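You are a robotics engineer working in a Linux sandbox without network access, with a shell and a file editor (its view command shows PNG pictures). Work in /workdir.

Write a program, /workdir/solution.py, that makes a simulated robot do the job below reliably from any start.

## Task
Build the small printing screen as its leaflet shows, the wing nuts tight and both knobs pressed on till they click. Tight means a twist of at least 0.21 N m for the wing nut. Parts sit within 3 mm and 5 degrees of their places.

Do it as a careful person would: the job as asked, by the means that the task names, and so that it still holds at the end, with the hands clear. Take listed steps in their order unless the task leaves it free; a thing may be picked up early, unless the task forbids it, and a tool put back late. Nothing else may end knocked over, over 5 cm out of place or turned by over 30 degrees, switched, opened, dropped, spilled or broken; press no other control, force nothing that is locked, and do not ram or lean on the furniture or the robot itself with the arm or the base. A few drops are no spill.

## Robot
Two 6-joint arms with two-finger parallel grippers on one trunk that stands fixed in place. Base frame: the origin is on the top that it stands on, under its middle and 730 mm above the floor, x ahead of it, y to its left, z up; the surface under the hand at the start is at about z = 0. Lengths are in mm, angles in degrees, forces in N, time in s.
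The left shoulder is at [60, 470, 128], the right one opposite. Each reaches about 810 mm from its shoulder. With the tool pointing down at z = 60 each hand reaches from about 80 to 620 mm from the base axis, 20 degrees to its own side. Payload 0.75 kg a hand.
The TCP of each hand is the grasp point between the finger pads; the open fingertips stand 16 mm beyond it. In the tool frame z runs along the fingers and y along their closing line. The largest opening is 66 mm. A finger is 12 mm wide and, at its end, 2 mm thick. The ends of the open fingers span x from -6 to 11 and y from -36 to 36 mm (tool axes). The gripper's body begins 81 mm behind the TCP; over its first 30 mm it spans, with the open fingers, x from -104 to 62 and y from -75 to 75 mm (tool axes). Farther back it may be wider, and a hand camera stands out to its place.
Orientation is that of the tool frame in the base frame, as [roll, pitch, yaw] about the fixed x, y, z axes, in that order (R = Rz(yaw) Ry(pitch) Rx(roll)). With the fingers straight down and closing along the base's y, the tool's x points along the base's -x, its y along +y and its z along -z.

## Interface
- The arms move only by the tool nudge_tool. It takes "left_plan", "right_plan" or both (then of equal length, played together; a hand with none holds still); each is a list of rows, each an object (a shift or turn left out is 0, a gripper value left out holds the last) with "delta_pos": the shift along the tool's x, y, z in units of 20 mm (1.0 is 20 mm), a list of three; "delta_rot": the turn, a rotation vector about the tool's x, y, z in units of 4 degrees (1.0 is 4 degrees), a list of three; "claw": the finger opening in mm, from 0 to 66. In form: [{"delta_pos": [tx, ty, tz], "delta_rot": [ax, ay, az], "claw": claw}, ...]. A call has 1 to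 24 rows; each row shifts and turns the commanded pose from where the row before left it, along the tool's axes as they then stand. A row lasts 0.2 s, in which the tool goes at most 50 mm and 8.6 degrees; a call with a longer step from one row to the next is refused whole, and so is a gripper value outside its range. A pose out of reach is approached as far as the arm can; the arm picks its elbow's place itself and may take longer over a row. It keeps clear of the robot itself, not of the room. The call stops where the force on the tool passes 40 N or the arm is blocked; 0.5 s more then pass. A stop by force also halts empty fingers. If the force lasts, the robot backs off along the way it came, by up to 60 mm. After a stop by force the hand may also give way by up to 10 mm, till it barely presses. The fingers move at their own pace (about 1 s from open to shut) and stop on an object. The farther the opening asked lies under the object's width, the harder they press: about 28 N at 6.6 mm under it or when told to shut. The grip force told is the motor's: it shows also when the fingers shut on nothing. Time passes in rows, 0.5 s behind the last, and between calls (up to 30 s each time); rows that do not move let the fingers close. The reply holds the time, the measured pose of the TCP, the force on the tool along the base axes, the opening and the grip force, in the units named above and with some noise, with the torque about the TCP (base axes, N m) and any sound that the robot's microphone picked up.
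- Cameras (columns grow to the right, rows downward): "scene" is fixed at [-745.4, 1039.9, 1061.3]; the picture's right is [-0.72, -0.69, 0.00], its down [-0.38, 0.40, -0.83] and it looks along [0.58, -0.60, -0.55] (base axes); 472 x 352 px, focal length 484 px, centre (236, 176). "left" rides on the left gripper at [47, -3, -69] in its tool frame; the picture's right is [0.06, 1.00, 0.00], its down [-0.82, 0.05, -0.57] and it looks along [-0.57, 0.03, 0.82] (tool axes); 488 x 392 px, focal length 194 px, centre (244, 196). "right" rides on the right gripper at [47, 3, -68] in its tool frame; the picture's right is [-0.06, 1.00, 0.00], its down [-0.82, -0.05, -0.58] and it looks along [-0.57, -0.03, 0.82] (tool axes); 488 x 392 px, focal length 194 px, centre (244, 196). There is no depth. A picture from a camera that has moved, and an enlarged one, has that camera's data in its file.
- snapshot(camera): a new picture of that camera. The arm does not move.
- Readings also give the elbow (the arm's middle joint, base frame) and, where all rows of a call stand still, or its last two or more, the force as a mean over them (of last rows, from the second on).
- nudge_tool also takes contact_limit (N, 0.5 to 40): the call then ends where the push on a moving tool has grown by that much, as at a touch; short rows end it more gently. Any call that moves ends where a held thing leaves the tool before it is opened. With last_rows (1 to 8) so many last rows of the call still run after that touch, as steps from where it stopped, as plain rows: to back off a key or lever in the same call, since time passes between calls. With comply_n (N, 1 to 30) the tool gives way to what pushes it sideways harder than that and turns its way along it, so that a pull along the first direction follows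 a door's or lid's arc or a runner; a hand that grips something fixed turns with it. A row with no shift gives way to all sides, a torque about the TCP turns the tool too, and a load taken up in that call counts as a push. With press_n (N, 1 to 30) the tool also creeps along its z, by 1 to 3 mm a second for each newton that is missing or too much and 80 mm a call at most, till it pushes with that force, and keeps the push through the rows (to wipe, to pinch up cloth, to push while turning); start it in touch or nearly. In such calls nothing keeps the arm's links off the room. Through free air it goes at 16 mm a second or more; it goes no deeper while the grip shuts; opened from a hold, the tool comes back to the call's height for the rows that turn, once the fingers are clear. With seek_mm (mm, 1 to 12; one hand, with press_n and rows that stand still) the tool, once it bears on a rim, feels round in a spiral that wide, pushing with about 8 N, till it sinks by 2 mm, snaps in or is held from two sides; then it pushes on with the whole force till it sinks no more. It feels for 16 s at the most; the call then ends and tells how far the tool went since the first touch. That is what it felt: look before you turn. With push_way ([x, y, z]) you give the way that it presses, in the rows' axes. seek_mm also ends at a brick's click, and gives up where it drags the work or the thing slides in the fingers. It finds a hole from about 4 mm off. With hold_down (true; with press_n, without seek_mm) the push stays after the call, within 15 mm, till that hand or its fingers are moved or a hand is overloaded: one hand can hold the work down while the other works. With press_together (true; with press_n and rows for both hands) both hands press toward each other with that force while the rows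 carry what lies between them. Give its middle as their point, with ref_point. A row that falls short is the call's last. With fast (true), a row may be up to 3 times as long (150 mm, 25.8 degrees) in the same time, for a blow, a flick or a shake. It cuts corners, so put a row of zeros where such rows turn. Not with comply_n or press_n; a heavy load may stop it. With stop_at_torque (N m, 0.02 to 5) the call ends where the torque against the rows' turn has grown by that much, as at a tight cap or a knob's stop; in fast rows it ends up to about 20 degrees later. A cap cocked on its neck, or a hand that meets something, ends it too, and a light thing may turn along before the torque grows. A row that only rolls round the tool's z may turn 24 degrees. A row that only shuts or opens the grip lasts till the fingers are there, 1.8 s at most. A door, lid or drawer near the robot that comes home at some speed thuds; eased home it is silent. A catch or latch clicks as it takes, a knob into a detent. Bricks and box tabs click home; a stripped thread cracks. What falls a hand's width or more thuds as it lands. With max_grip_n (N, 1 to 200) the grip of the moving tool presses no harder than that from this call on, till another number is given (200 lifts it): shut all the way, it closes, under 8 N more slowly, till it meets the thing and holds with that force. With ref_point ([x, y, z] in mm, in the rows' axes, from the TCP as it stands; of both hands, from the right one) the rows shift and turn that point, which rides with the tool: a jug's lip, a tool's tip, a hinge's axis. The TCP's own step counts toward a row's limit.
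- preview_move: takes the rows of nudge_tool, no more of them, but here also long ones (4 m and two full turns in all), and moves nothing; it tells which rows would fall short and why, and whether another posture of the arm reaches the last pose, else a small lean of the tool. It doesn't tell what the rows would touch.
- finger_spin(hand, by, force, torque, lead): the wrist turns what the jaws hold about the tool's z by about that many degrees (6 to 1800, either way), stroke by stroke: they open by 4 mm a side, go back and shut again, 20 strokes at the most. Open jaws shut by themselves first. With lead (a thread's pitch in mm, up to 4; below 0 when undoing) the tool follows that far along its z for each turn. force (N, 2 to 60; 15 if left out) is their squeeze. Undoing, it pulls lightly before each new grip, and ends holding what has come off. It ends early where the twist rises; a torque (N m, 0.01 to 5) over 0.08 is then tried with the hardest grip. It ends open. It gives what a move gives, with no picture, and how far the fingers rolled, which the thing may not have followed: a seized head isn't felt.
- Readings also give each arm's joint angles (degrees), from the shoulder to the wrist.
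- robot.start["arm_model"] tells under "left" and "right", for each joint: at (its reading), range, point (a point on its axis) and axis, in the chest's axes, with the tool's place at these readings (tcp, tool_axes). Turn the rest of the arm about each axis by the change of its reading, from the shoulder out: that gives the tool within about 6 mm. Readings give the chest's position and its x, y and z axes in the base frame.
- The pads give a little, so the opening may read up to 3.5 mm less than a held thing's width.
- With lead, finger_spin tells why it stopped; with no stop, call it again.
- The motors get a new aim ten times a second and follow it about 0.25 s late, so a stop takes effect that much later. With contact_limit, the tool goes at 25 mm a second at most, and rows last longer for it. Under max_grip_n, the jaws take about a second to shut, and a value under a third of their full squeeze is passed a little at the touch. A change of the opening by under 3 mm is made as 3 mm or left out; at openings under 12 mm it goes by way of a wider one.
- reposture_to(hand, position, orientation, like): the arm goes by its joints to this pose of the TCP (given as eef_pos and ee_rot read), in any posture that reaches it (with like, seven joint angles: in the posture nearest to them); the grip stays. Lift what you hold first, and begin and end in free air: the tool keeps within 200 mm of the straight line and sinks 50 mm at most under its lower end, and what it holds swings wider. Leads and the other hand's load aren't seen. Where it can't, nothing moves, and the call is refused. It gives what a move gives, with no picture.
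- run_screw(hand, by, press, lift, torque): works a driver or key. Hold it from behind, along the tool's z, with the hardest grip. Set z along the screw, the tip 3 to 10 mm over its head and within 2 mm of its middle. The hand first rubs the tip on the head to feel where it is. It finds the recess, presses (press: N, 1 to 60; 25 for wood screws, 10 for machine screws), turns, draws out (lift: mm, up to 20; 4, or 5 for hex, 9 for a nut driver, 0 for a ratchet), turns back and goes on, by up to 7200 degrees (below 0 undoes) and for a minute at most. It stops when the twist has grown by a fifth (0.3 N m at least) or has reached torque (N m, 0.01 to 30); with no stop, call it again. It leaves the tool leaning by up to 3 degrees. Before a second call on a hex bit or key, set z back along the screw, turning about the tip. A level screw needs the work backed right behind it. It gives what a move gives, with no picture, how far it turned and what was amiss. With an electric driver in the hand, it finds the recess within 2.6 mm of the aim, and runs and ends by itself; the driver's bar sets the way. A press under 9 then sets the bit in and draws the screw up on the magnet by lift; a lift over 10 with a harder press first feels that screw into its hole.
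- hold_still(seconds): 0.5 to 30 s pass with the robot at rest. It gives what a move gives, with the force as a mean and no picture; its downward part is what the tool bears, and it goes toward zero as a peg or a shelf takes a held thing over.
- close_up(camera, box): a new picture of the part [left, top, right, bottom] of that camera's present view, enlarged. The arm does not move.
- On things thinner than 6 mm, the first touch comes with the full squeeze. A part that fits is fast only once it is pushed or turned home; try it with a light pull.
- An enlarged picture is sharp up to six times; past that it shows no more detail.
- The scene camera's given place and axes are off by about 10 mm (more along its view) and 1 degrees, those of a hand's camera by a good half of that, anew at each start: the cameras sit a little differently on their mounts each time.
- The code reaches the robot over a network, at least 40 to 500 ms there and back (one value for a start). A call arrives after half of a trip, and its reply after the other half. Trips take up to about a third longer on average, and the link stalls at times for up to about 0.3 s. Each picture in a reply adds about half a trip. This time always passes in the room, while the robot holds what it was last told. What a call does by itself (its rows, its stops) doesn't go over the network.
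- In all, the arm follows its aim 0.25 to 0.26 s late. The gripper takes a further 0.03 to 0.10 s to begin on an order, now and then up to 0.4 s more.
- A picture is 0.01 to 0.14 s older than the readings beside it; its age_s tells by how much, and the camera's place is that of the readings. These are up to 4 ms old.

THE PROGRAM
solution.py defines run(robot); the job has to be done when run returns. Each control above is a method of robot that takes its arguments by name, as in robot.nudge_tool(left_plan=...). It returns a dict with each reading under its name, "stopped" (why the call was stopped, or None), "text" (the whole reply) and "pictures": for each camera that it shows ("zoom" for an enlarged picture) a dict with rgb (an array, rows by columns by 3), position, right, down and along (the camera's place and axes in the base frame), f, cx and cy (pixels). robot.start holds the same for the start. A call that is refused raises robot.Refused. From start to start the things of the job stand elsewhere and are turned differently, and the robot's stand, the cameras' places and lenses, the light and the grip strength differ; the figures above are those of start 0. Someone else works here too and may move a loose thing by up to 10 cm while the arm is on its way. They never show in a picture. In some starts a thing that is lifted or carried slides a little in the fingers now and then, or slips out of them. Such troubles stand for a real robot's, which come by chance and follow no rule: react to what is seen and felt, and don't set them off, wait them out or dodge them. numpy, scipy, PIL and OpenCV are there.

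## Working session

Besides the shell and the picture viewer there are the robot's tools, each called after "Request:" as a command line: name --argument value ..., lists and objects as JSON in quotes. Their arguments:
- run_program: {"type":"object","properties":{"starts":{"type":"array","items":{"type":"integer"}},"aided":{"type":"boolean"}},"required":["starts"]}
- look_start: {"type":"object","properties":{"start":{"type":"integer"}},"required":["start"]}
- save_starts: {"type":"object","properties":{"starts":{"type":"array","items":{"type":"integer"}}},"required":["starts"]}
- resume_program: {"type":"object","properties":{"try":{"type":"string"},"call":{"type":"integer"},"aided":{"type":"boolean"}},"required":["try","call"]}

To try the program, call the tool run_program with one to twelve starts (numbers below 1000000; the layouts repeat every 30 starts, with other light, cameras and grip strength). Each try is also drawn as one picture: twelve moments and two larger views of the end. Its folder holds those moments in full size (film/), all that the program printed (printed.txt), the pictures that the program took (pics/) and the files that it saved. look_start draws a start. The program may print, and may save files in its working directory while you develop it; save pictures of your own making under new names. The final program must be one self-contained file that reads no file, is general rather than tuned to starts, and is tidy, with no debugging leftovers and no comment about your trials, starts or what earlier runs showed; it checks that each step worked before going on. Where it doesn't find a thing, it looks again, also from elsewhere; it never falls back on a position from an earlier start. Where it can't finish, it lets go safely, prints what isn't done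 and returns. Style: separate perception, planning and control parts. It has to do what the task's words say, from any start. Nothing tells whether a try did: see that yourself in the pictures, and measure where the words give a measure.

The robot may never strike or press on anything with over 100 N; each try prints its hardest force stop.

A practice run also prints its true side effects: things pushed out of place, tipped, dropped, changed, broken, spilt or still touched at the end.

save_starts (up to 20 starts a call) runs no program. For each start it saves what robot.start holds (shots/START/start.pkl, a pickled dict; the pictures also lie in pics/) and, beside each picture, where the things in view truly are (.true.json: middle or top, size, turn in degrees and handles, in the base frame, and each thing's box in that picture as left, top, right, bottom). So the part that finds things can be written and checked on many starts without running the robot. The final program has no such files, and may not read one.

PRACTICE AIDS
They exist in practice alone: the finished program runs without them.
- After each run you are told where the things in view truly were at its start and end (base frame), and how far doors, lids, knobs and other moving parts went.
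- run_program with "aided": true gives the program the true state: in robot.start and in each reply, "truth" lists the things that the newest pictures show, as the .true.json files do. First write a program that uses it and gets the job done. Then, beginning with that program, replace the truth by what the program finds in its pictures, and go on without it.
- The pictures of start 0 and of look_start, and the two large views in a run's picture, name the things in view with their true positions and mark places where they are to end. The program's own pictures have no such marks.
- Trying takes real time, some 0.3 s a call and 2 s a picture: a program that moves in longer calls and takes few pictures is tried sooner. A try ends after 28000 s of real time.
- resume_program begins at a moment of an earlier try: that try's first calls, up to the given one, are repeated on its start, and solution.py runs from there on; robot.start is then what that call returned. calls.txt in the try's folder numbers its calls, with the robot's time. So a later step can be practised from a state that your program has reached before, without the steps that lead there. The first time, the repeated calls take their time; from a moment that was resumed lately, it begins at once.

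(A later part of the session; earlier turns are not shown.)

```bash
cd /workdir; python3 dev/build.py lib >/dev/null; cat runs/0[4-7]*/replies.txt | grep "^# mount" | awk '{print $3}' | sort -n | uniq -c | tr '\n' ';'; echo; grep -l "^# mount 0.\([0-8]\|9[0-4]\|9$\)" runs/0[4-7]*/replies.txt | tr '\n' ' '; sed -n '/def finger_outlines/,/^def [a-z_]*(/p' src/b_models.py; sed -n '/^def fit_model/,$p' src/c_edges.py; cat dev/dv.py | head -30
```

```text
      2 0.87;      1 0.88;      2 0.89;      1 0.9;      2 0.94;      7 0.95;      6 0.96;     27 0.97;     71 0.98;    106 0.99;     11 1.0;
runs/047_start25/replies.txt runs/051_start25/replies.txt runs/052_start25/replies.txt runs/052_start3/replies.txt runs/066_start25/replies.txt runs/071_start55/replies.txt runs/071_start59/replies.txt runs/076_start67/replies.txt def finger_outlines(gap):
    return Model([Line((FINGER_OUTLINE + (0, gap / 2, 0)) * (1, side, 1), (1, 0, -1), closed=False)
                  for side in (1, -1)])


def finger_blockers(tool, gap):
def fit_model(pictures, model, start, spread, search, prior=None, blockers=()):
    """Moves the model from `start` till its edges lie on those of the pictures.

    The spread says how far the pose may lie from the prior: turns about and shifts along the
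    base axes at the model's origin. The search lists how far (mm) to look for edges in each round.
    """
    prior = start if prior is None else prior
    stiffness = 1 / np.array(spread, float) ** 2
    fit = Fit(start)
    for distance in search:
        T, matches = fit.pose, []
        for picture in pictures:
            X, along, weight = edge_samples(picture, model, T, blockers)
            if len(X) > 5:
                depth = np.median(apply(inverse(picture.camera) @ T, X)[:, 2])
                scale = picture.f / depth
                reach = float(np.clip(distance * scale, 2.0, 60.0))
                found = match_edges(picture, apply(T, X), along @ T[:3, :3].T, reach)
                matches.append((picture, X, weight, reach, 0.25 + 0.08 * scale, *found))
        if not matches:
            return Fit(T)
        for _ in range(3):
            H, g, found, total = np.zeros((6, 6)), np.zeros(6), 0.0, 0.0
            for picture, X, weight, reach, noise, edge, normal, clarity in matches:
                world = apply(T, X)
                Y = apply(inverse(picture.camera), world)
                miss = ((edge - picture.project(world)) * normal).sum(1)
                pull = np.c_[normal, -(normal * Y[:, :2]).sum(1) / Y[:, 2]] * (picture.f / Y[:, 2:])
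                pull = pull @ picture.camera[:3, :3].T
                J = np.c_[np.radians(np.cross(world - T[:3, 3], pull)), pull]
                w = weight * clarity / (1 + (miss / max(reach / 3, noise)) ** 2) ** 2
                w *= min(1.0, 40 / weight.sum()) / max(noise, reach / 10) ** 2
                H += J.T @ (J * w[:, None])
                g += J.T @ (w * miss)
                found += (weight * clarity * np.exp(-(miss / (2.5 * noise)) ** 2)).sum()
                total += weight.sum()
            back = pose_error(prior, T)[[3, 4, 5, 0, 1, 2]]
            step = np.linalg.solve(H + np.diag(stiffness), g + stiffness * back)
            T = pose(rot_of(step[:3]) @ T[:3, :3], T[:3, 3] + step[3:])
        fit = Fit(T, found / total, sum(len(match[1]) for match in matches), H)
    return fit


def best_fit(pictures, model, starts, spread, search, blockers=()):
    """Tries all starts roughly and goes on with the few best."""
    def merit(fit):
        return fit.quality * min(1.0, fit.count / 60)
    rough = [(fit_model(pictures, model, T, spread, search[:-2], T, blockers), T) for T in starts]
    rough = sorted(rough, key=lambda tried: -merit(tried[0]))[:3]
    return max((fit_model(pictures, model, fit.pose, spread, search[-3:], T, blockers) for fit, T in rough), key=merit)


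def camera_pose(data):
    U, _, V = np.linalg.svd(np.c_[data["right"], data["down"], data["along"]])
    return pose(U @ V, data["position"])
import sys,pickle,json,glob,time,os,subprocess
subprocess.run(['python3','/workdir/dev/build.py','lib'])
sys.path.insert(0,'/workdir/dev')
from sol import *
np.set_printoptions(precision=2,suppress=True,linewidth=200)
def load(png):
    d=json.load(open(png[:-4]+'.json')); d['rgb']=cv2.imread(png)[...,::-1]; return d
def draw(pic,items,k=2,blockers=(),gamma=.8,img=None):
    if img is None:
        img=cv2.resize((255*(pic.rgb[...,::-1]/255.)**gamma).astype(np.uint8),None,fx=k,fy=k,interpolation=cv2.INTER_CUBIC)
    for j,(m,T) in enumerate(items):
        X,al,w=edge_samples(pic,m,T,blockers)
        for p in pic.project(apply(T,X)): cv2.circle(img,tuple(int(round((v*k-.5)*16)) for v in p),14,[(0,0,255),(255,0,255),(0,255,255),(255,80,0)][j%4],-1,cv2.LINE_AA,4)
    return img
def sheet(ims,cols,out='/workdir/pics/m.png',scale=1):
    h=max(i.shape[0] for i in ims);w=max(i.shape[1] for i in ims)
    S=np.zeros((h*((len(ims)+cols-1)//cols),w*cols,3),np.uint8)
    for k,i in enumerate(ims): S[k//cols*h:k//cols*h+i.shape[0],k%cols*w:k%cols*w+i.shape[1]]=i
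    cv2.imwrite(out,cv2.resize(S,None,fx=scale,fy=scale,interpolation=cv2.INTER_AREA))
def read_pose(r,s): return pose(Rotation.from_euler('xyz',r[s+'_ee_rot'],degrees=True).as_matrix(),r[s+'_eef_pos'])
def cal_of(L,side):
    c=Calibration(side,np.eye(4),L['cals'][side][0]); c.seen_mount,c.errors=L['cals'][side][1:]; return c
def pic_of(c,d,gap):
    q=c.joints_of_picture(d); T=c.tool(q); p=Picture(d,T@c.mount(),finger_blockers(T,gap)); p.q,p.tool,p.side=q,T,c.side; return p
def survey(folder):
    L=pickle.load(open(folder+'/log.pkl','rb')); C={s:cal_of(L,s) for s in ('left','right')}
    truth={}
    for t in L['truth']:
        if 'centre' in t: truth[t['name'],tuple(t['centre'])]=t
    return [pic_of(C[s],d,g) for s,d,g in L['survey']],list(truth.values()),L
```

```bash
cd /workdir/dev; cat > t62.py <<'E'
from rp import *
S=sol
def mount_pics(run):
    C=calls(run); fs=sorted((f for f in glob.glob(folder(run)+'/pics/*.png') if not os.path.basename(f).startswith('000_')),key=lambda f:int(os.path.basename(f).split('_')[0]))
    ns=[m for m in C if C[m][0] in('snapshot','close_up')]; job=job_at(run,0); out=[]
    if len(fs)!=len(ns): return []
    for side in('left','right'):
        n=[m for m in ns if C[m][0]=='close_up' and C[m][1]['camera']==side][0]
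        k=max(m for m in C if m<n and side+'_finger_gap' in C[m][2])
        out.append((run,side,load(fs[ns.index(n)]),C[k][2][side+'_finger_gap'],job.hands[side].arm.calibration.given_mount,job.hands[side].arm.calibration.seen_mount))
    return out
if __name__=='__main__':
    D=[]; seen=set()
    for d in sorted(glob.glob('/workdir/runs/0[4-7]*'))[::-1]:
        run=d.split('/')[-1]
        if run[4:] in seen or '# mount' not in open(d+'/replies.txt').read(): continue
        try: m=mount_pics(run)
        except Exception as e: print(run,repr(e)[:50]); continue
        if m: seen.add(run[4:]); D+=m
    pickle.dump(D,open('/tmp/mp.pkl','wb')); print(len(D))
    ims=[]
    for run,side,data,gap,given,sm in D:
        P=Picture(data,given); T=given@inverse(sm); f=fit_model([P],finger_outlines(gap),T,(0.5,0.5,0.5,8,8,8),(0.3,),np.eye(4))
        if f.quality<0.955 or len(ims)==0:
            print(run,side,gap,round(f.quality,2),pose_error(T,np.eye(4))); ims.append(draw(P,[(finger_outlines(gap),T)],1))
    sheet(ims[:9],3)
E
python3 t62.py
```

```text
Traceback (most recent call last):
  File "/workdir/dev/t62.py", line 16, in <module>
    if run[4:] in seen or '# mount' not in open(d+'/replies.txt').read(): continue
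                                           ~~~~^^^^^^^^^^^^^^^^^^
FileNotFoundError: [Errno 2] No such file or directory: '/workdir/runs/065_start0/replies.txt'
```

View /workdir/pics/m.png

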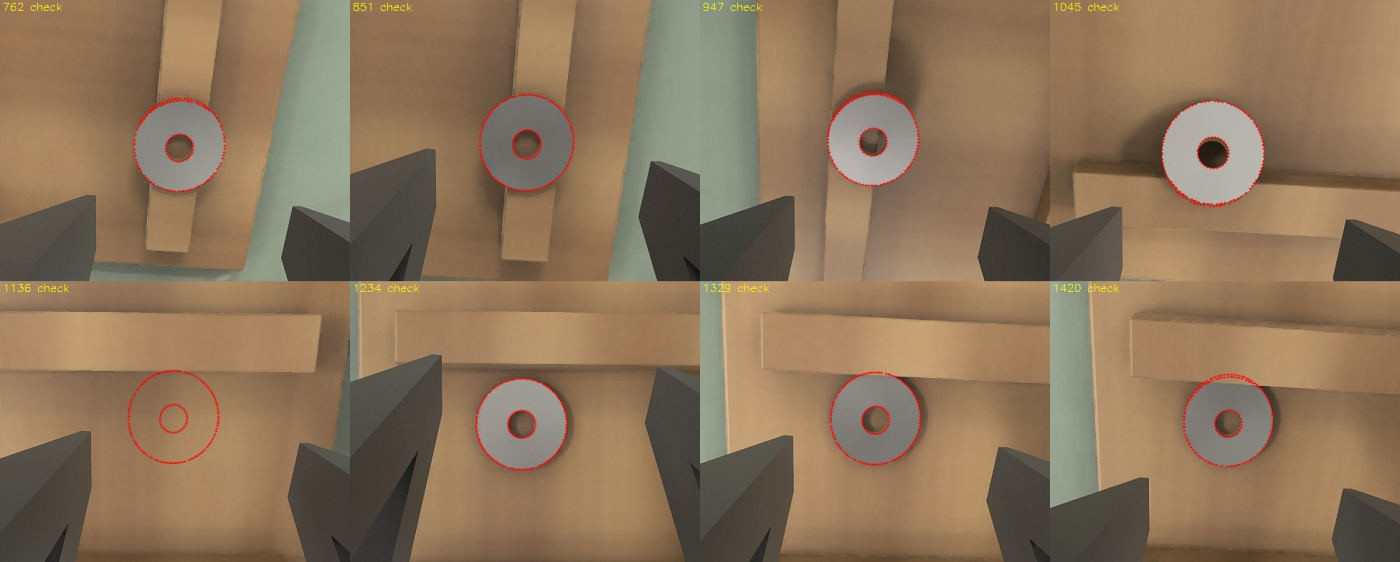

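```bash
cd /workdir/dev; sed -i "s/if run\[4:\] in seen or '# mount'/if run[4:] in seen or not os.path.exists(d+'\/replies.txt') or '# mount'/" t62.py; python3 t62.py
```

```text
160
076_start76 left 36.0 0.99 [-2.09  2.49  7.94 -0.34  0.02  0.41]
076_start67 left 36.1 0.88 [ 1.76  8.12  5.85  0.14 -0.24  0.34]
071_start59 left 36.0 0.94 [ 9.81 -3.19 -8.7   0.16 -0.54  0.48]
071_start55 left 36.0 0.9 [ 6.35  2.77  0.53  0.3  -0.13  0.04]
066_start25 left 36.0 0.87 [-2.11  0.73  3.86 -0.28  0.23  0.79]
064_start23 right 36.0 0.95 [ 3.75  7.41  0.85 -0.11  0.18 -0.66]
053_start4 left 36.0 0.95 [14.89  0.41 -3.83  0.39 -0.19  0.18]
052_start3 left 36.0 0.94 [ 1.7  -0.03 -2.62  0.14 -0.13  0.44]
```

View /workdir/pics/m.png

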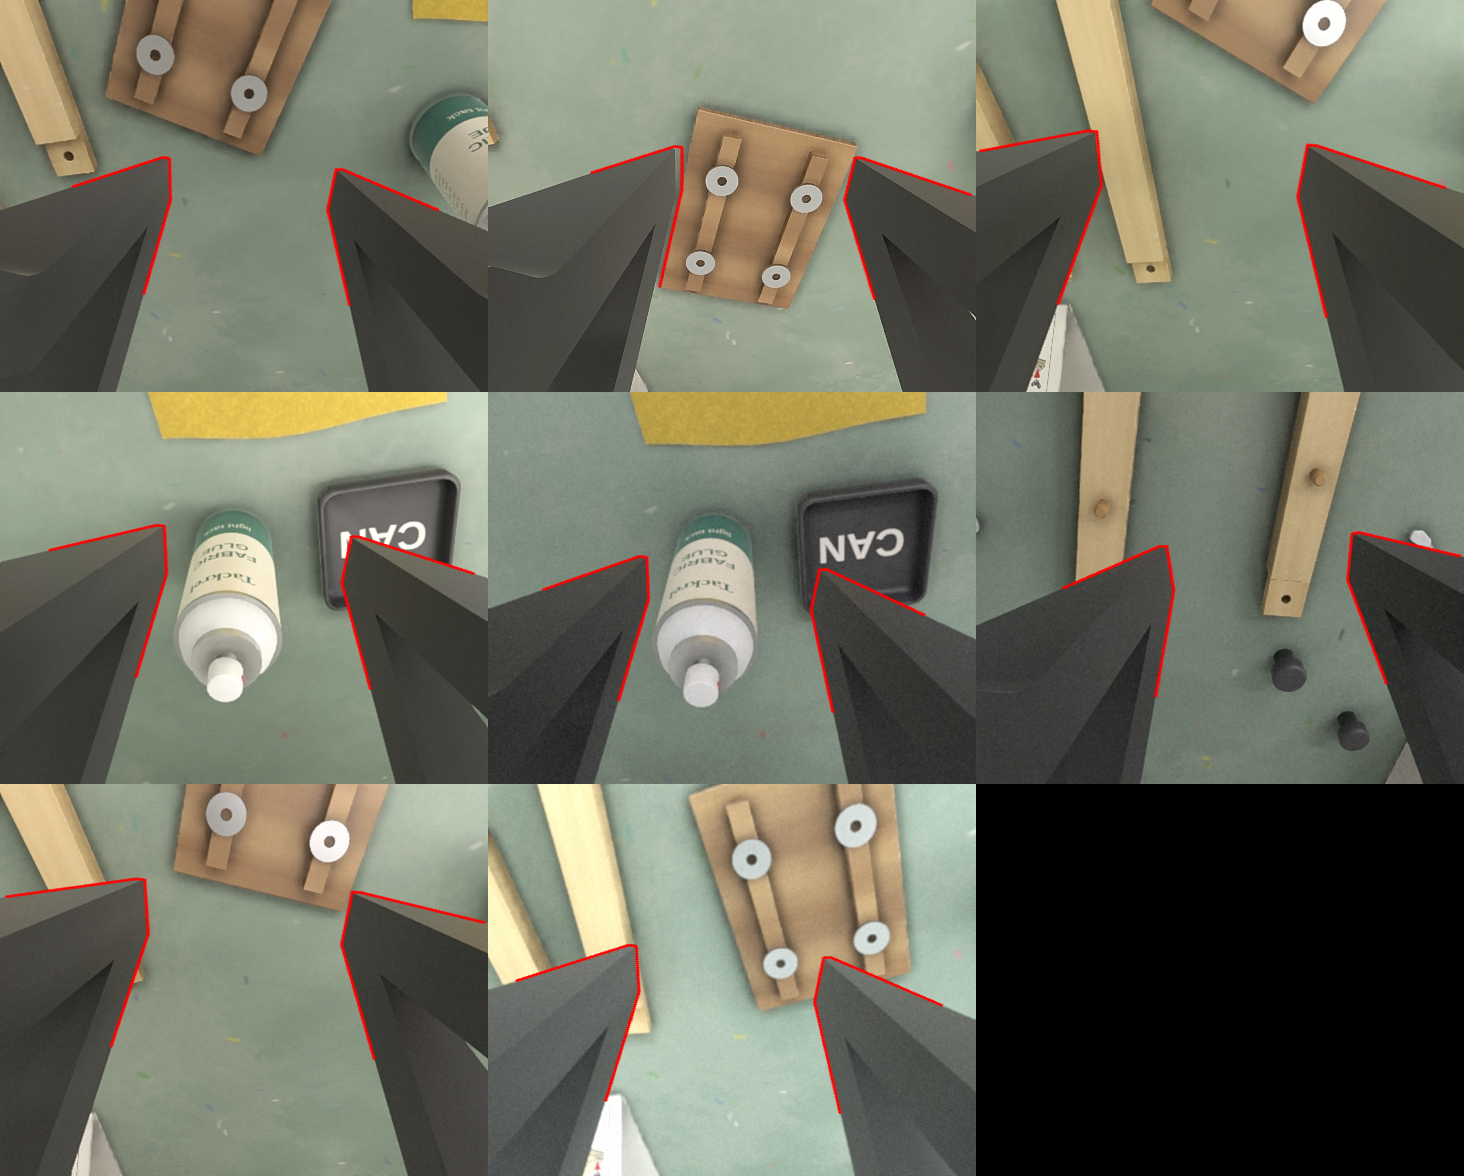

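```bash
cd /workdir/dev; cp -r ../src /tmp/src_bak16; python3 - <<'E'
import sys; sys.path.insert(0,'/workdir/dev'); from ed import *
sub('d_calibration.py','''        self.seen_mount = self.given_mount
''','''        self.seen_mount, self.mount_quality = self.given_mount, 0.75
''')
sub('d_calibration.py','''        """Finds the camera's place from the fingertips in its picture; tells how well they matched."""''','''        """Finds the camera's place from the fingertips in its picture, and keeps it if they match better than before."""''')
sub('d_calibration.py','''        if best.quality > 0.75:
            self.seen_mount = inverse(best.pose) @ self.given_mount
        return best.quality
''','''        note('mount', best.quality, best.pose[:3, 3])
        if best.quality > self.mount_quality:
            self.seen_mount, self.mount_quality = inverse(best.pose) @ self.given_mount, best.quality
''')
method('j_job.py','learn_camera_mount','''    def learn_camera_mount(self, arm):
        """Looks at the fingers at one opening after another, till nothing behind them spoils their outline."""
        around_fingers = np.array([(x, y, z) for x, z in ((26, 16), (-22, 5)) for y in (-42, 42)])
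        for opening in (36, 27, 44, 32, 40):
            arm.set_grip(opening)
            arm.calibration.fit_mount(arm.enlarged(around_fingers, arm.calibration.given_mount), arm.gap)
            if arm.calibration.mount_quality > 0.96:
                break
        arm.set_grip(66)
''')
sub('g_grips.py','T[2, 3] - 1.4, False','T[2, 3] - 2.0, False')
sub('i_skills.py','''        arm.come_down(tool, 1.8 if kind in BARS else 1.2, clear, 1.5 * grip.touch)
        if grip.touch and kind is NUT:
            arm.dip(0.5, 6)
        elif grip.touch:
            arm.relax()
''','''        arm.come_down(tool, 1.8 if kind in BARS else 1.2, clear, 1.5 * grip.touch + self.deeper * (kind is WASHER))
        if grip.touch:
            arm.dip(0.5, 6 if kind is NUT else 3)
''')
sub('i_skills.py','''        if not grip.holds(arm.gap):
''','''        if not grip.holds(arm.gap):
            self.deeper = min(self.deeper + (kind is WASHER and arm.gap < 1), 3)
''')
sub('i_skills.py','''        self.parked, self.shade = False, None
''','''        self.parked, self.shade, self.deeper = False, None, 0
''')
sub('i_skills.py','''        """Shuts the fingers on a part, after a last look at it from just above."""''','''        """Shuts the fingers on a part, after a last look at it from just above.

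        Each time that they pass over a washer, they go a millimetre deeper for washers from then on.
        """''')
E
cat > t63.py <<'E'
from rp import *
import re,sys
S=sol
out=[]
runs=sorted(glob.glob('/workdir/runs/0[67]*'))[::-1]; seen=set(); t0=time.time()
part=int(sys.argv[1])
todo=[]
for d in runs:
    run=d.split('/')[-1]
    if run[4:] in seen or not os.path.exists(d+'/replies.txt') or '# mount' not in open(d+'/replies.txt').read(): continue
    seen.add(run[4:]); todo.append(run)
for run in todo[part::2]:
    if time.time()-t0>400: break
    L=subprocess.run(['/workdir/dev/n.sh',run,'0','99999','200'],capture_output=True,text=True).stdout.split('\n'); cnt=0
    for l in L:
        m=re.match(r'(\d+) inspect (\w+) ([a-z ]+) \[([^]]*)\] ?([a-z ]*)',l)
        if not m: continue
        n=int(m[1]); p=np.array([float(x) for x in m[4].split()]); found=m[5].strip()
        if found in('washer','wing nut') and np.random.rand()>0.15: continue
        cnt+=1
        if cnt>25: break
        try:
            job=job_at(run,n); C=calls(run); k=min(x for x in C if x>=n and C[x][0]=='close_up'); P=pic(run,k,job)
        except Exception as e: continue
        floors=job.scene.floors_near(p); bl=job.scene.blockers([q for q in job.scene.parts if q.seat is None and S.norm(q.middle[:2]-p[:2])<15],-1.0); sight=P.project(p); kind=S.KNOB
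        for stances,tilt in((kind.stances[:1],1.2),(kind.stances[1:],5)):
            starts=[]
            for floor,stance in itertools.product(floors,stances):
                place=P.on_plane(sight,floor+apply(stance,kind.middle)[2]); starts+=[flat_pose(*place[:2],yaw,floor)@stance for yaw in yaws_of(kind,stance)]
            fit=located(P,kind.model,starts,18,tilt,bl)
            if fit.quality<0.4: continue
            model=kind.model; solids=[model.a[model.owner==k] for k,_ in model.solids]
            X=apply(fit.pose,np.vstack([0.8*q+0.2*q.mean(0) for q in solids])); shown=P.shows(X)&~P.hidden(X,bl)
            if shown.mean()<0.3 or not any(-6<model.lowest(fit.pose)-f<13 for f in floors): continue
            r,g,b=np.log(P.colours(P.project(X[shown])[None])[0]).T; rel=g-np.log(np.median(P.light[...,1]))
            out.append(dict(run=run,n=k,found=found,q=fit.quality,up=tilt<2,rel=rel,grey=(np.abs(r-b)<.65).mean(),floors=floors,g=g,im=cv2.resize(draw(P,[(model,fit.pose)],1),(244,196))))
pickle.dump(out,open(f'/tmp/kn{part}.pkl','wb')); print(len(out))
E
python3 build.py lib; (OMP_NUM_THREADS=1 python3 t63.py 0 & sleep 3; OMP_NUM_THREADS=1 python3 t63.py 1; wait)
```

```text
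179
197
```

```bash
cd /workdir/dev; cat > t64.py <<'E'
from dv import *
D=pickle.load(open('/tmp/kn0.pkl','rb'))+pickle.load(open('/tmp/kn1.pkl','rb'))
best={}
for d in D:
    k=(d['run'],d['n']); d['dark']=(d['rel']<-.8).mean(); d['d4']=(d['rel']<-.4).mean(); d['med']=np.median(d['rel'])
    if k not in best or d['q']+.1*d['up']>best[k]['q']+.1*best[k]['up']: best[k]=d
K=[d for d in best.values() if d['found']=='knob']; N=[d for d in best.values() if d['found']!='knob']
print('knobs',len(K),'q',np.percentile([d['q'] for d in K],[0,5,25,50]),'dark',np.percentile([d['dark'] for d in K],[0,5,25,50]),'med',np.percentile([d['med'] for d in K],[50,75,95,100]))
N.sort(key=lambda d:-d['q']); ims=[]
for d in N[:24]:
    print(d['run'],d['n'],d['found'],'q %.2f up %d dark %.2f d4 %.2f med %.2f grey %.2f'%(d['q'],d['up'],d['dark'],d['d4'],d['med'],d['grey']),d['floors']); ims.append(d['im'])
print(len(N)); sheet(ims,6)
E
python3 t64.py
```

```text
knobs 158 q [0.5  0.79 0.86 0.9 ] dark [0.9  0.92 0.99 1.  ] med [-1.69 -1.62 -1.42 -1.3 ]
076_start73 1872  q 0.96 up 1 dark 0.68 d4 0.81 med -1.54 grey 0.87 [2.0]
076_start73 2085  q 0.95 up 1 dark 0.70 d4 0.92 med -1.04 grey 1.00 [2.0]
076_start73 1973  q 0.94 up 1 dark 0.70 d4 0.93 med -1.26 grey 0.93 [2.0]
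068_start63 583  q 0.70 up 0 dark 0.39 d4 0.43 med -0.11 grey 0.03 [0.0, np.float64(22.57310842150349)]
071_start54 1639  q 0.60 up 0 dark 0.77 d4 0.83 med -1.03 grey 0.80 [np.float64(22.857404417179865)]
076_start66 1488  q 0.60 up 0 dark 0.00 d4 0.86 med -0.51 grey 0.86 [np.float64(21.999999999999883)]
076_start73 1019  q 0.59 up 0 dark 0.49 d4 0.82 med -0.80 grey 0.80 [np.float64(21.99999999999991)]
069_start40 1325  q 0.59 up 0 dark 0.00 d4 0.00 med 0.18 grey 0.83 [np.float64(21.999999999999904)]
070_start45 1343  q 0.59 up 0 dark 0.01 d4 0.29 med -0.22 grey 0.84 [np.float64(22.266576024672975)]
076_start62 697 washer q 0.57 up 0 dark 0.70 d4 0.78 med -1.14 grey 0.77 [2.0]
076_start62 826 washer q 0.57 up 0 dark 0.02 d4 0.49 med -0.38 grey 0.89 [np.float64(21.999999999999893)]
070_start41 764  q 0.57 up 0 dark 0.01 d4 0.48 med -0.38 grey 0.80 [np.float64(21.999999999999858)]
071_start58 1491  q 0.56 up 0 dark 0.00 d4 0.02 med 0.02 grey 0.72 [np.float64(22.00000000000005)]
069_start77 383 washer q 0.56 up 0 dark 0.14 d4 0.47 med -0.38 grey 0.00 [7.0, 17.0]
071_start54 1144  q 0.56 up 0 dark 0.07 d4 0.18 med -0.06 grey 0.73 [np.float64(21.99999999999995)]
076_start66 1492  q 0.54 up 0 dark 0.25 d4 0.32 med 0.13 grey 0.87 [0.0]
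068_start65 520 washer q 0.54 up 0 dark 0.26 d4 0.43 med -0.32 grey 0.00 [7.0, 17.0]
070_start51 1268 wing nut q 0.53 up 0 dark 0.03 d4 0.10 med 0.65 grey 0.68 [2.0]
076_start71 764 washer q 0.53 up 0 dark 0.74 d4 0.81 med -0.86 grey 0.90 [2.0]
076_start60 471 washer q 0.52 up 0 dark 0.18 d4 0.77 med -0.57 grey 0.87 [2.0]
067_start38 835 washer q 0.52 up 0 dark 0.00 d4 0.53 med -0.41 grey 0.92 [2.0]
069_start77 1640  q 0.51 up 0 dark 0.00 d4 0.00 med 0.72 grey 0.56 [2.0]
064_start23 1439  q 0.50 up 0 dark 0.01 d4 0.06 med 0.33 grey 0.56 [np.float64(22.0751351717638)]
064_start21 1662  q 0.50 up 0 dark 0.02 d4 0.09 med 0.58 grey 0.58 [np.float64(22.00000000000043)]
119
```

View /workdir/pics/m.png

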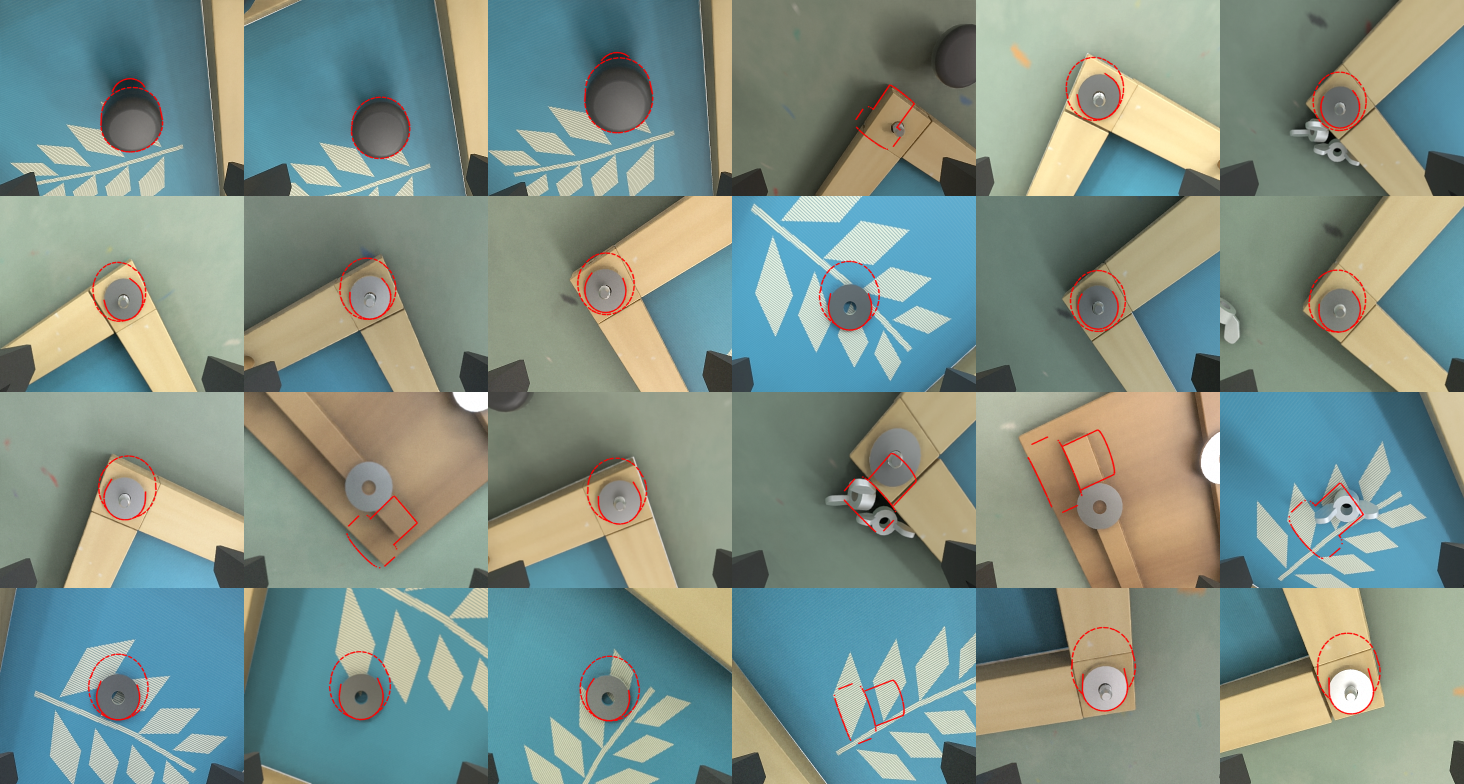

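```bash
cd /workdir/dev; python3 - <<'E'
import sys; sys.path.insert(0,'/workdir/dev'); from ed import *
sub('e_stock.py','def is_plausible(picture, part, floors, blockers):','def is_plausible(picture, part, quality, floors, blockers):')
sub('e_stock.py','''    A knob must also be dark all over, and a washer on its edge brighter than the shadow along a bar, which has its shape.
''','''    A knob must also be dark all over, unless its outline is beyond doubt, as it may shine in the light.
    A washer on its edge must be brighter than the shadow along a bar, which has its shape.
''')
sub('e_stock.py','''    shade_fits = dark > 0.8 if part.kind is KNOB else not (part.kind is WASHER and dark > 0.5 and tilt_of(part.pose) > 55)
    return shade_fits and (np.abs(red - blue) < 0.65).mean() > 0.55
''','''    too_bright = part.kind is KNOB and dark < 0.8 and quality < 0.75
    too_dark = part.kind is WASHER and dark > 0.5 and tilt_of(part.pose) > 55
    return not (too_bright or too_dark) and (np.abs(red - blue) < 0.65).mean() > 0.55
''')
sub('e_stock.py','is_plausible(picture, part, floors, blockers)\n','is_plausible(picture, part, fit.quality, floors, blockers)\n')
E
cd ..; dev/n.sh 076_start66 0 9999 170 | grep -B9 -A3 "can't turn back"; echo; dev/n.sh 076_start62 0 9999 170 | grep -B8 -A2 "out of reach"; grep -h "SETBACK" runs/076*/replies.txt | sed 's/row [0-9]* ([a-z]* hand)//' | cut -c1-70 | sort | uniq -c | sort -rn
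```

```text
1116 hold 0.89 458 [-0.1 0.2 2.5 -0.6 -0.1 0.2]
1116 depth 0.92 [0.5 0.6 0.2]
1116 pins 1 0.66 240 [0.4 0.1 0 0 0 0]
1126 settled 5 1.32 [-0 0.2 -0.4 0.1 0.3 -0]
1127 offset [0.9 -0.2 -0] landed [1.3 -0.9 -0]
1130 hold 0.9 284 [1.1 0 0 -0.3 4.3 -0.3]
1130 lifted [-0.8 2.3 13.2] washer 0.64 [2.1 4 11.2] -3.9
1132 hold 0.89 284 [0 -0 -0 0.2 -0 0.1]
1132 lifted [-0.1 2.1 22.8] washer 0.39 [3.2 -0.1 8.2] -4.3
1134 SETBACK the hand can't turn back
1214 panel again [0.68, 0.71, 0.61, 0.71, 0.72] [-0.7 -1.3 -0.9 -0.4 0 -0.6]
1214 strip 84.0 [] 0 None
1214 spots 0.63[502 84] 0.62[308 -220] 0.41[388 -270] 0.40[430 -228] 0.29[330 512] 0.15[572 -514] 0.15[308 432] 0.15[362 468] 0.14[406 -70] 0.09[288 50] 0.09[286 2]

723 on pins [-2.8] 30.82
730 panel 0.76 107 [-0.7 0.5 1.9 0.7 -0.3 0.1]
730 hold 0.9 311 [-0.1 -0 0.3 0.5 2.2 1.5]
730 pins 1 0.96 104 [-0.2 0.1 -0 -0 -0 -0]
744 settled 9 1.37 [-0.1 0.2 -0.4 -0.1 0.3 -0.1]
745 offset [-0.4 0.1 -0] landed [0.6 -0.5 0]
745 hold 0.98 267 [0.4 0.3 1 0.3 -22.8 0.4]
745 on pins [-3.9] 22.99
747 SETBACK a pose is out of reach
821 panel again [0.72, 0.67, 0.68, 0.65, 0.81] [-0.5 -2 -1.7 -0.7 0.4 -0.8]
821 strip 170.0 [] 0 None
     15 # SETBACK no knob is in sight and within reach 
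     13 # SETBACK the fingers did not close on a washer 
     10 # SETBACK stopped in : the held thing left the tool; the commanded pos
      4 # SETBACK no wing nut is in sight and within reach 
      3 # SETBACK a wing nut is not where it was 
      2 # SETBACK a wing nut sits askew in the fingers 
      1 # SETBACK the hand can't turn back 
      1 # SETBACK no washer is in sight and within reach 
      1 # SETBACK no short bar is in sight and within reach 
      1 # SETBACK a washer is not where it was 
      1 # SETBACK a pose is out of reach 
      1 # SETBACK a knob is not where it was 
```

```bash
cd /workdir; show(){ awk -v a=$2 -v b=$3 '/^[0-9]/{n=$1} n>=a && n<=b' runs/$1/replies.txt | sed 's/  */ /g' | cut -c1-330; echo; }; show 076_start66 1127 1140; dev/n.sh 076_start62 690 830 150 | grep -v "settled\|pins 1\|strip"; python3 dev/ks.py 076_start62 700 830 hold
```

```text
1127 nudge r t=1622.6 n=2 p=[398.5, -106.6, 50.9] F=[-3.0, -4.3, 0.7] M=[0.1, -0.16, -0.01] gap=31.8 33.2 
# offset [ 0.9 -0.2 -0. ] landed [ 1.3 -0.9 -0. ]
1128 nudge r t=1623.7 n=1 p=[398.4, -106.8, 50.9] F=[-2.6, -3.9, -1.4] M=[0.1, -0.18, 0.06] gap=31.8 33.2 
1129 nudge r t=1627.7 n=16 p=[399.5, -106.1, 52.3] F=[0.6, 2.6, 0.8] M=[-0.16, 0.1, -0.01] gap=31.8 32.5 
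1130 nudge r t=1629.1 n=3 p=[399.7, -106.1, 58.5] F=[0.8, 1.1, -3.9] M=[0.08, -0.16, -0.01] gap=31.8 33.6 
# hold 0.9 284 [ 1.1 0. 0. -0.3 4.3 -0.3]
# lifted [-0.8 2.3 13.2] washer 0.64 [ 2.1 4. 11.2] -3.9
1132 nudge r t=1631.1 n=3 p=[400.5, -106.3, 68.0] F=[0.5, 0.3, -4.3] M=[0.08, -0.15, 0.03] gap=31.8 33.6 
# hold 0.89 284 [ 0. -0. -0. 0.2 -0. 0.1]
# lifted [-0.1 2.1 22.8] washer 0.39 [ 3.2 -0.1 8.2] -4.3
1134 nudge r t=1635.4 n=11 p=[400.8, -105.4, 73.4] F=[-2.8, -2.9, -1.4] M=[0.08, -0.17, 0.02] gap=0.0 25.1 ['stopped in row 11 (right hand): the held thing left the tool; the commanded pose is now the measured one']
# SETBACK the hand can't turn back 
1135 nudge r t=1636.9 n=2 p=[401.3, -104.7, 73.1] F=[2.7, 3.1, 1.1] M=[-0.15, 0.09, -0.02] gap=20.1 0.0 
1136 repos r t=1637.9 n=0 {'position': [401.3, -104.7, 88.1], 'orientation': [177.6, 0.6999999999999946, -1.7999999999999898]} p=[398.6, -107.6, 76.8] F=[-4.6, -5.7, -1.1] M=[0.1, -0.12, -0.01] gap=20.1 0.1 
1138 nudge r t=1640.7 n=8 p=[398.1, -108.8, 128.7] F=[0.7, 1.0, -4.8] M=[0.16, -0.04, 0.0] gap=20.1 0.0 
1140 nudge r t=1646.8 n=24 p=[363.5, -401.4, 228.6] F=[5.4, 2.1, 2.0] M=[0.02, -0.11, 0.04] gap=20.1 0.1 

696 fits washer 0.87 washer 0.84
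696 inspect left washer [291.7 -9.3 3.2] washer [-0 -0.3 0] 0.44
701 transfer right washer [291.7 -9.6 3.3] tilt 0.44 -> 0 [353.1 -131.9 23.6] 0.29 cost 7.36 leans 180.0 179.61
705 check washer 0.86 294 [0.1 0.8 0.5 0.3 -0.1 0.1]
709 at grip [0.4 0.4 -0.4 0.2 -0.1 -0.2]
710 gripped 20.5 33.5 [-0.3 0.3 -0.9 0.2 0.1 -0.3]
716 panel 0.86 88 [1.7 0.2 0.7 -0.2 0.1 0.2]
716 hold 0.77 373 [-1.4 -0.4 -0.2 -0.6 -0.1 -0.4]
723 offset [0 0 0] landed [0.4 -0.3 0]
723 hold 0.97 244 [-0.8 -0.2 -0.4 2.4 -31 1.6]
723 on pins [-2.8] 30.82
730 panel 0.76 107 [-0.7 0.5 1.9 0.7 -0.3 0.1]
730 hold 0.9 311 [-0.1 -0 0.3 0.5 2.2 1.5]
745 offset [-0.4 0.1 -0] landed [0.6 -0.5 0]
745 hold 0.98 267 [0.4 0.3 1 0.3 -22.8 0.4]
745 on pins [-3.9] 22.99
747 SETBACK a pose is out of reach
821 panel again [0.72, 0.67, 0.68, 0.65, 0.81] [-0.5 -2 -1.7 -0.7 0.4 -0.8]
821 spots 0.66[354 -278] 0.65[246 -388] 0.50[310 -404] 0.48[446 -88] 0.42[418 -482] 0.42[578 -280] 0.15[264 24] 0.14[558 -528] 0.13[392 424] 0.13[284 
821 survey [288.1 -4.4] -100.02 wall -586.0 knob[354 -278 15] knob[246 -388 15] wing nut[310 -404 9] wing nut[446 -88 9] wing nut[418 -482 9] wing nut
825 fits washer 0.89 washer 0.88
825 inspect right washer [353.1 -131.9 24.8] washer [-0.6 -0.6 -0.9] 0.09
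825 fits wing nut 0.22 wing nut 0.39 knob 0.00 knob 0.00
825 inspect right washer [353.1 -131.9 24.8]
830 fits wing nut 0.22 wing nut 0.80
830 inspect right wing nut [310 -404 9] wing nut [-1 2 -0.9] 92.22
4
```

View /workdir/pics/m.png

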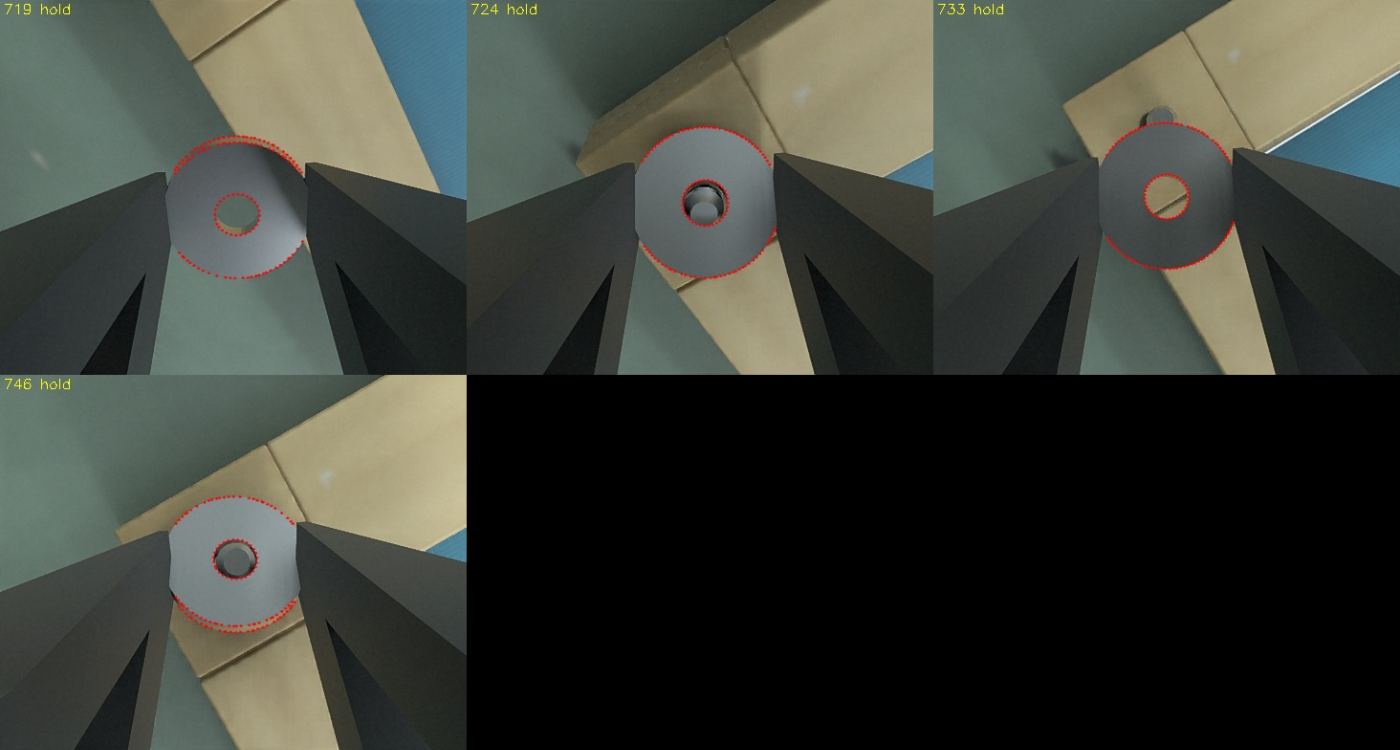

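```bash
cd /workdir/dev; cat > t65.py <<'E'
from rp import *
S=sol; S.note=lambda *a:print(*a)
for n,p in((1872,(327.8,28.9,17)),(1973,(334,42,11))):
    job=job_at('076_start73',n-2); P=pic('076_start73',n,job); p=np.array(p,float)
    r=S.small_part_at(P,p,job.scene.floors_near(p),[S.KNOB],S.KNOB,[],0.5); print(r and r.middle)
E
python3 t65.py; cd ..; python3 dev/build.py final; python3 dev/lint.py; python3 dev/build.py dev/wrap.py
```

```text
fits knob 0.96 knob 0.00
[326.49  29.47  16.31]
fits knob 0.94 knob 0.00
[326.72  29.2   16.5 ]
undefined set()
3283 lines, longest 138 9
```

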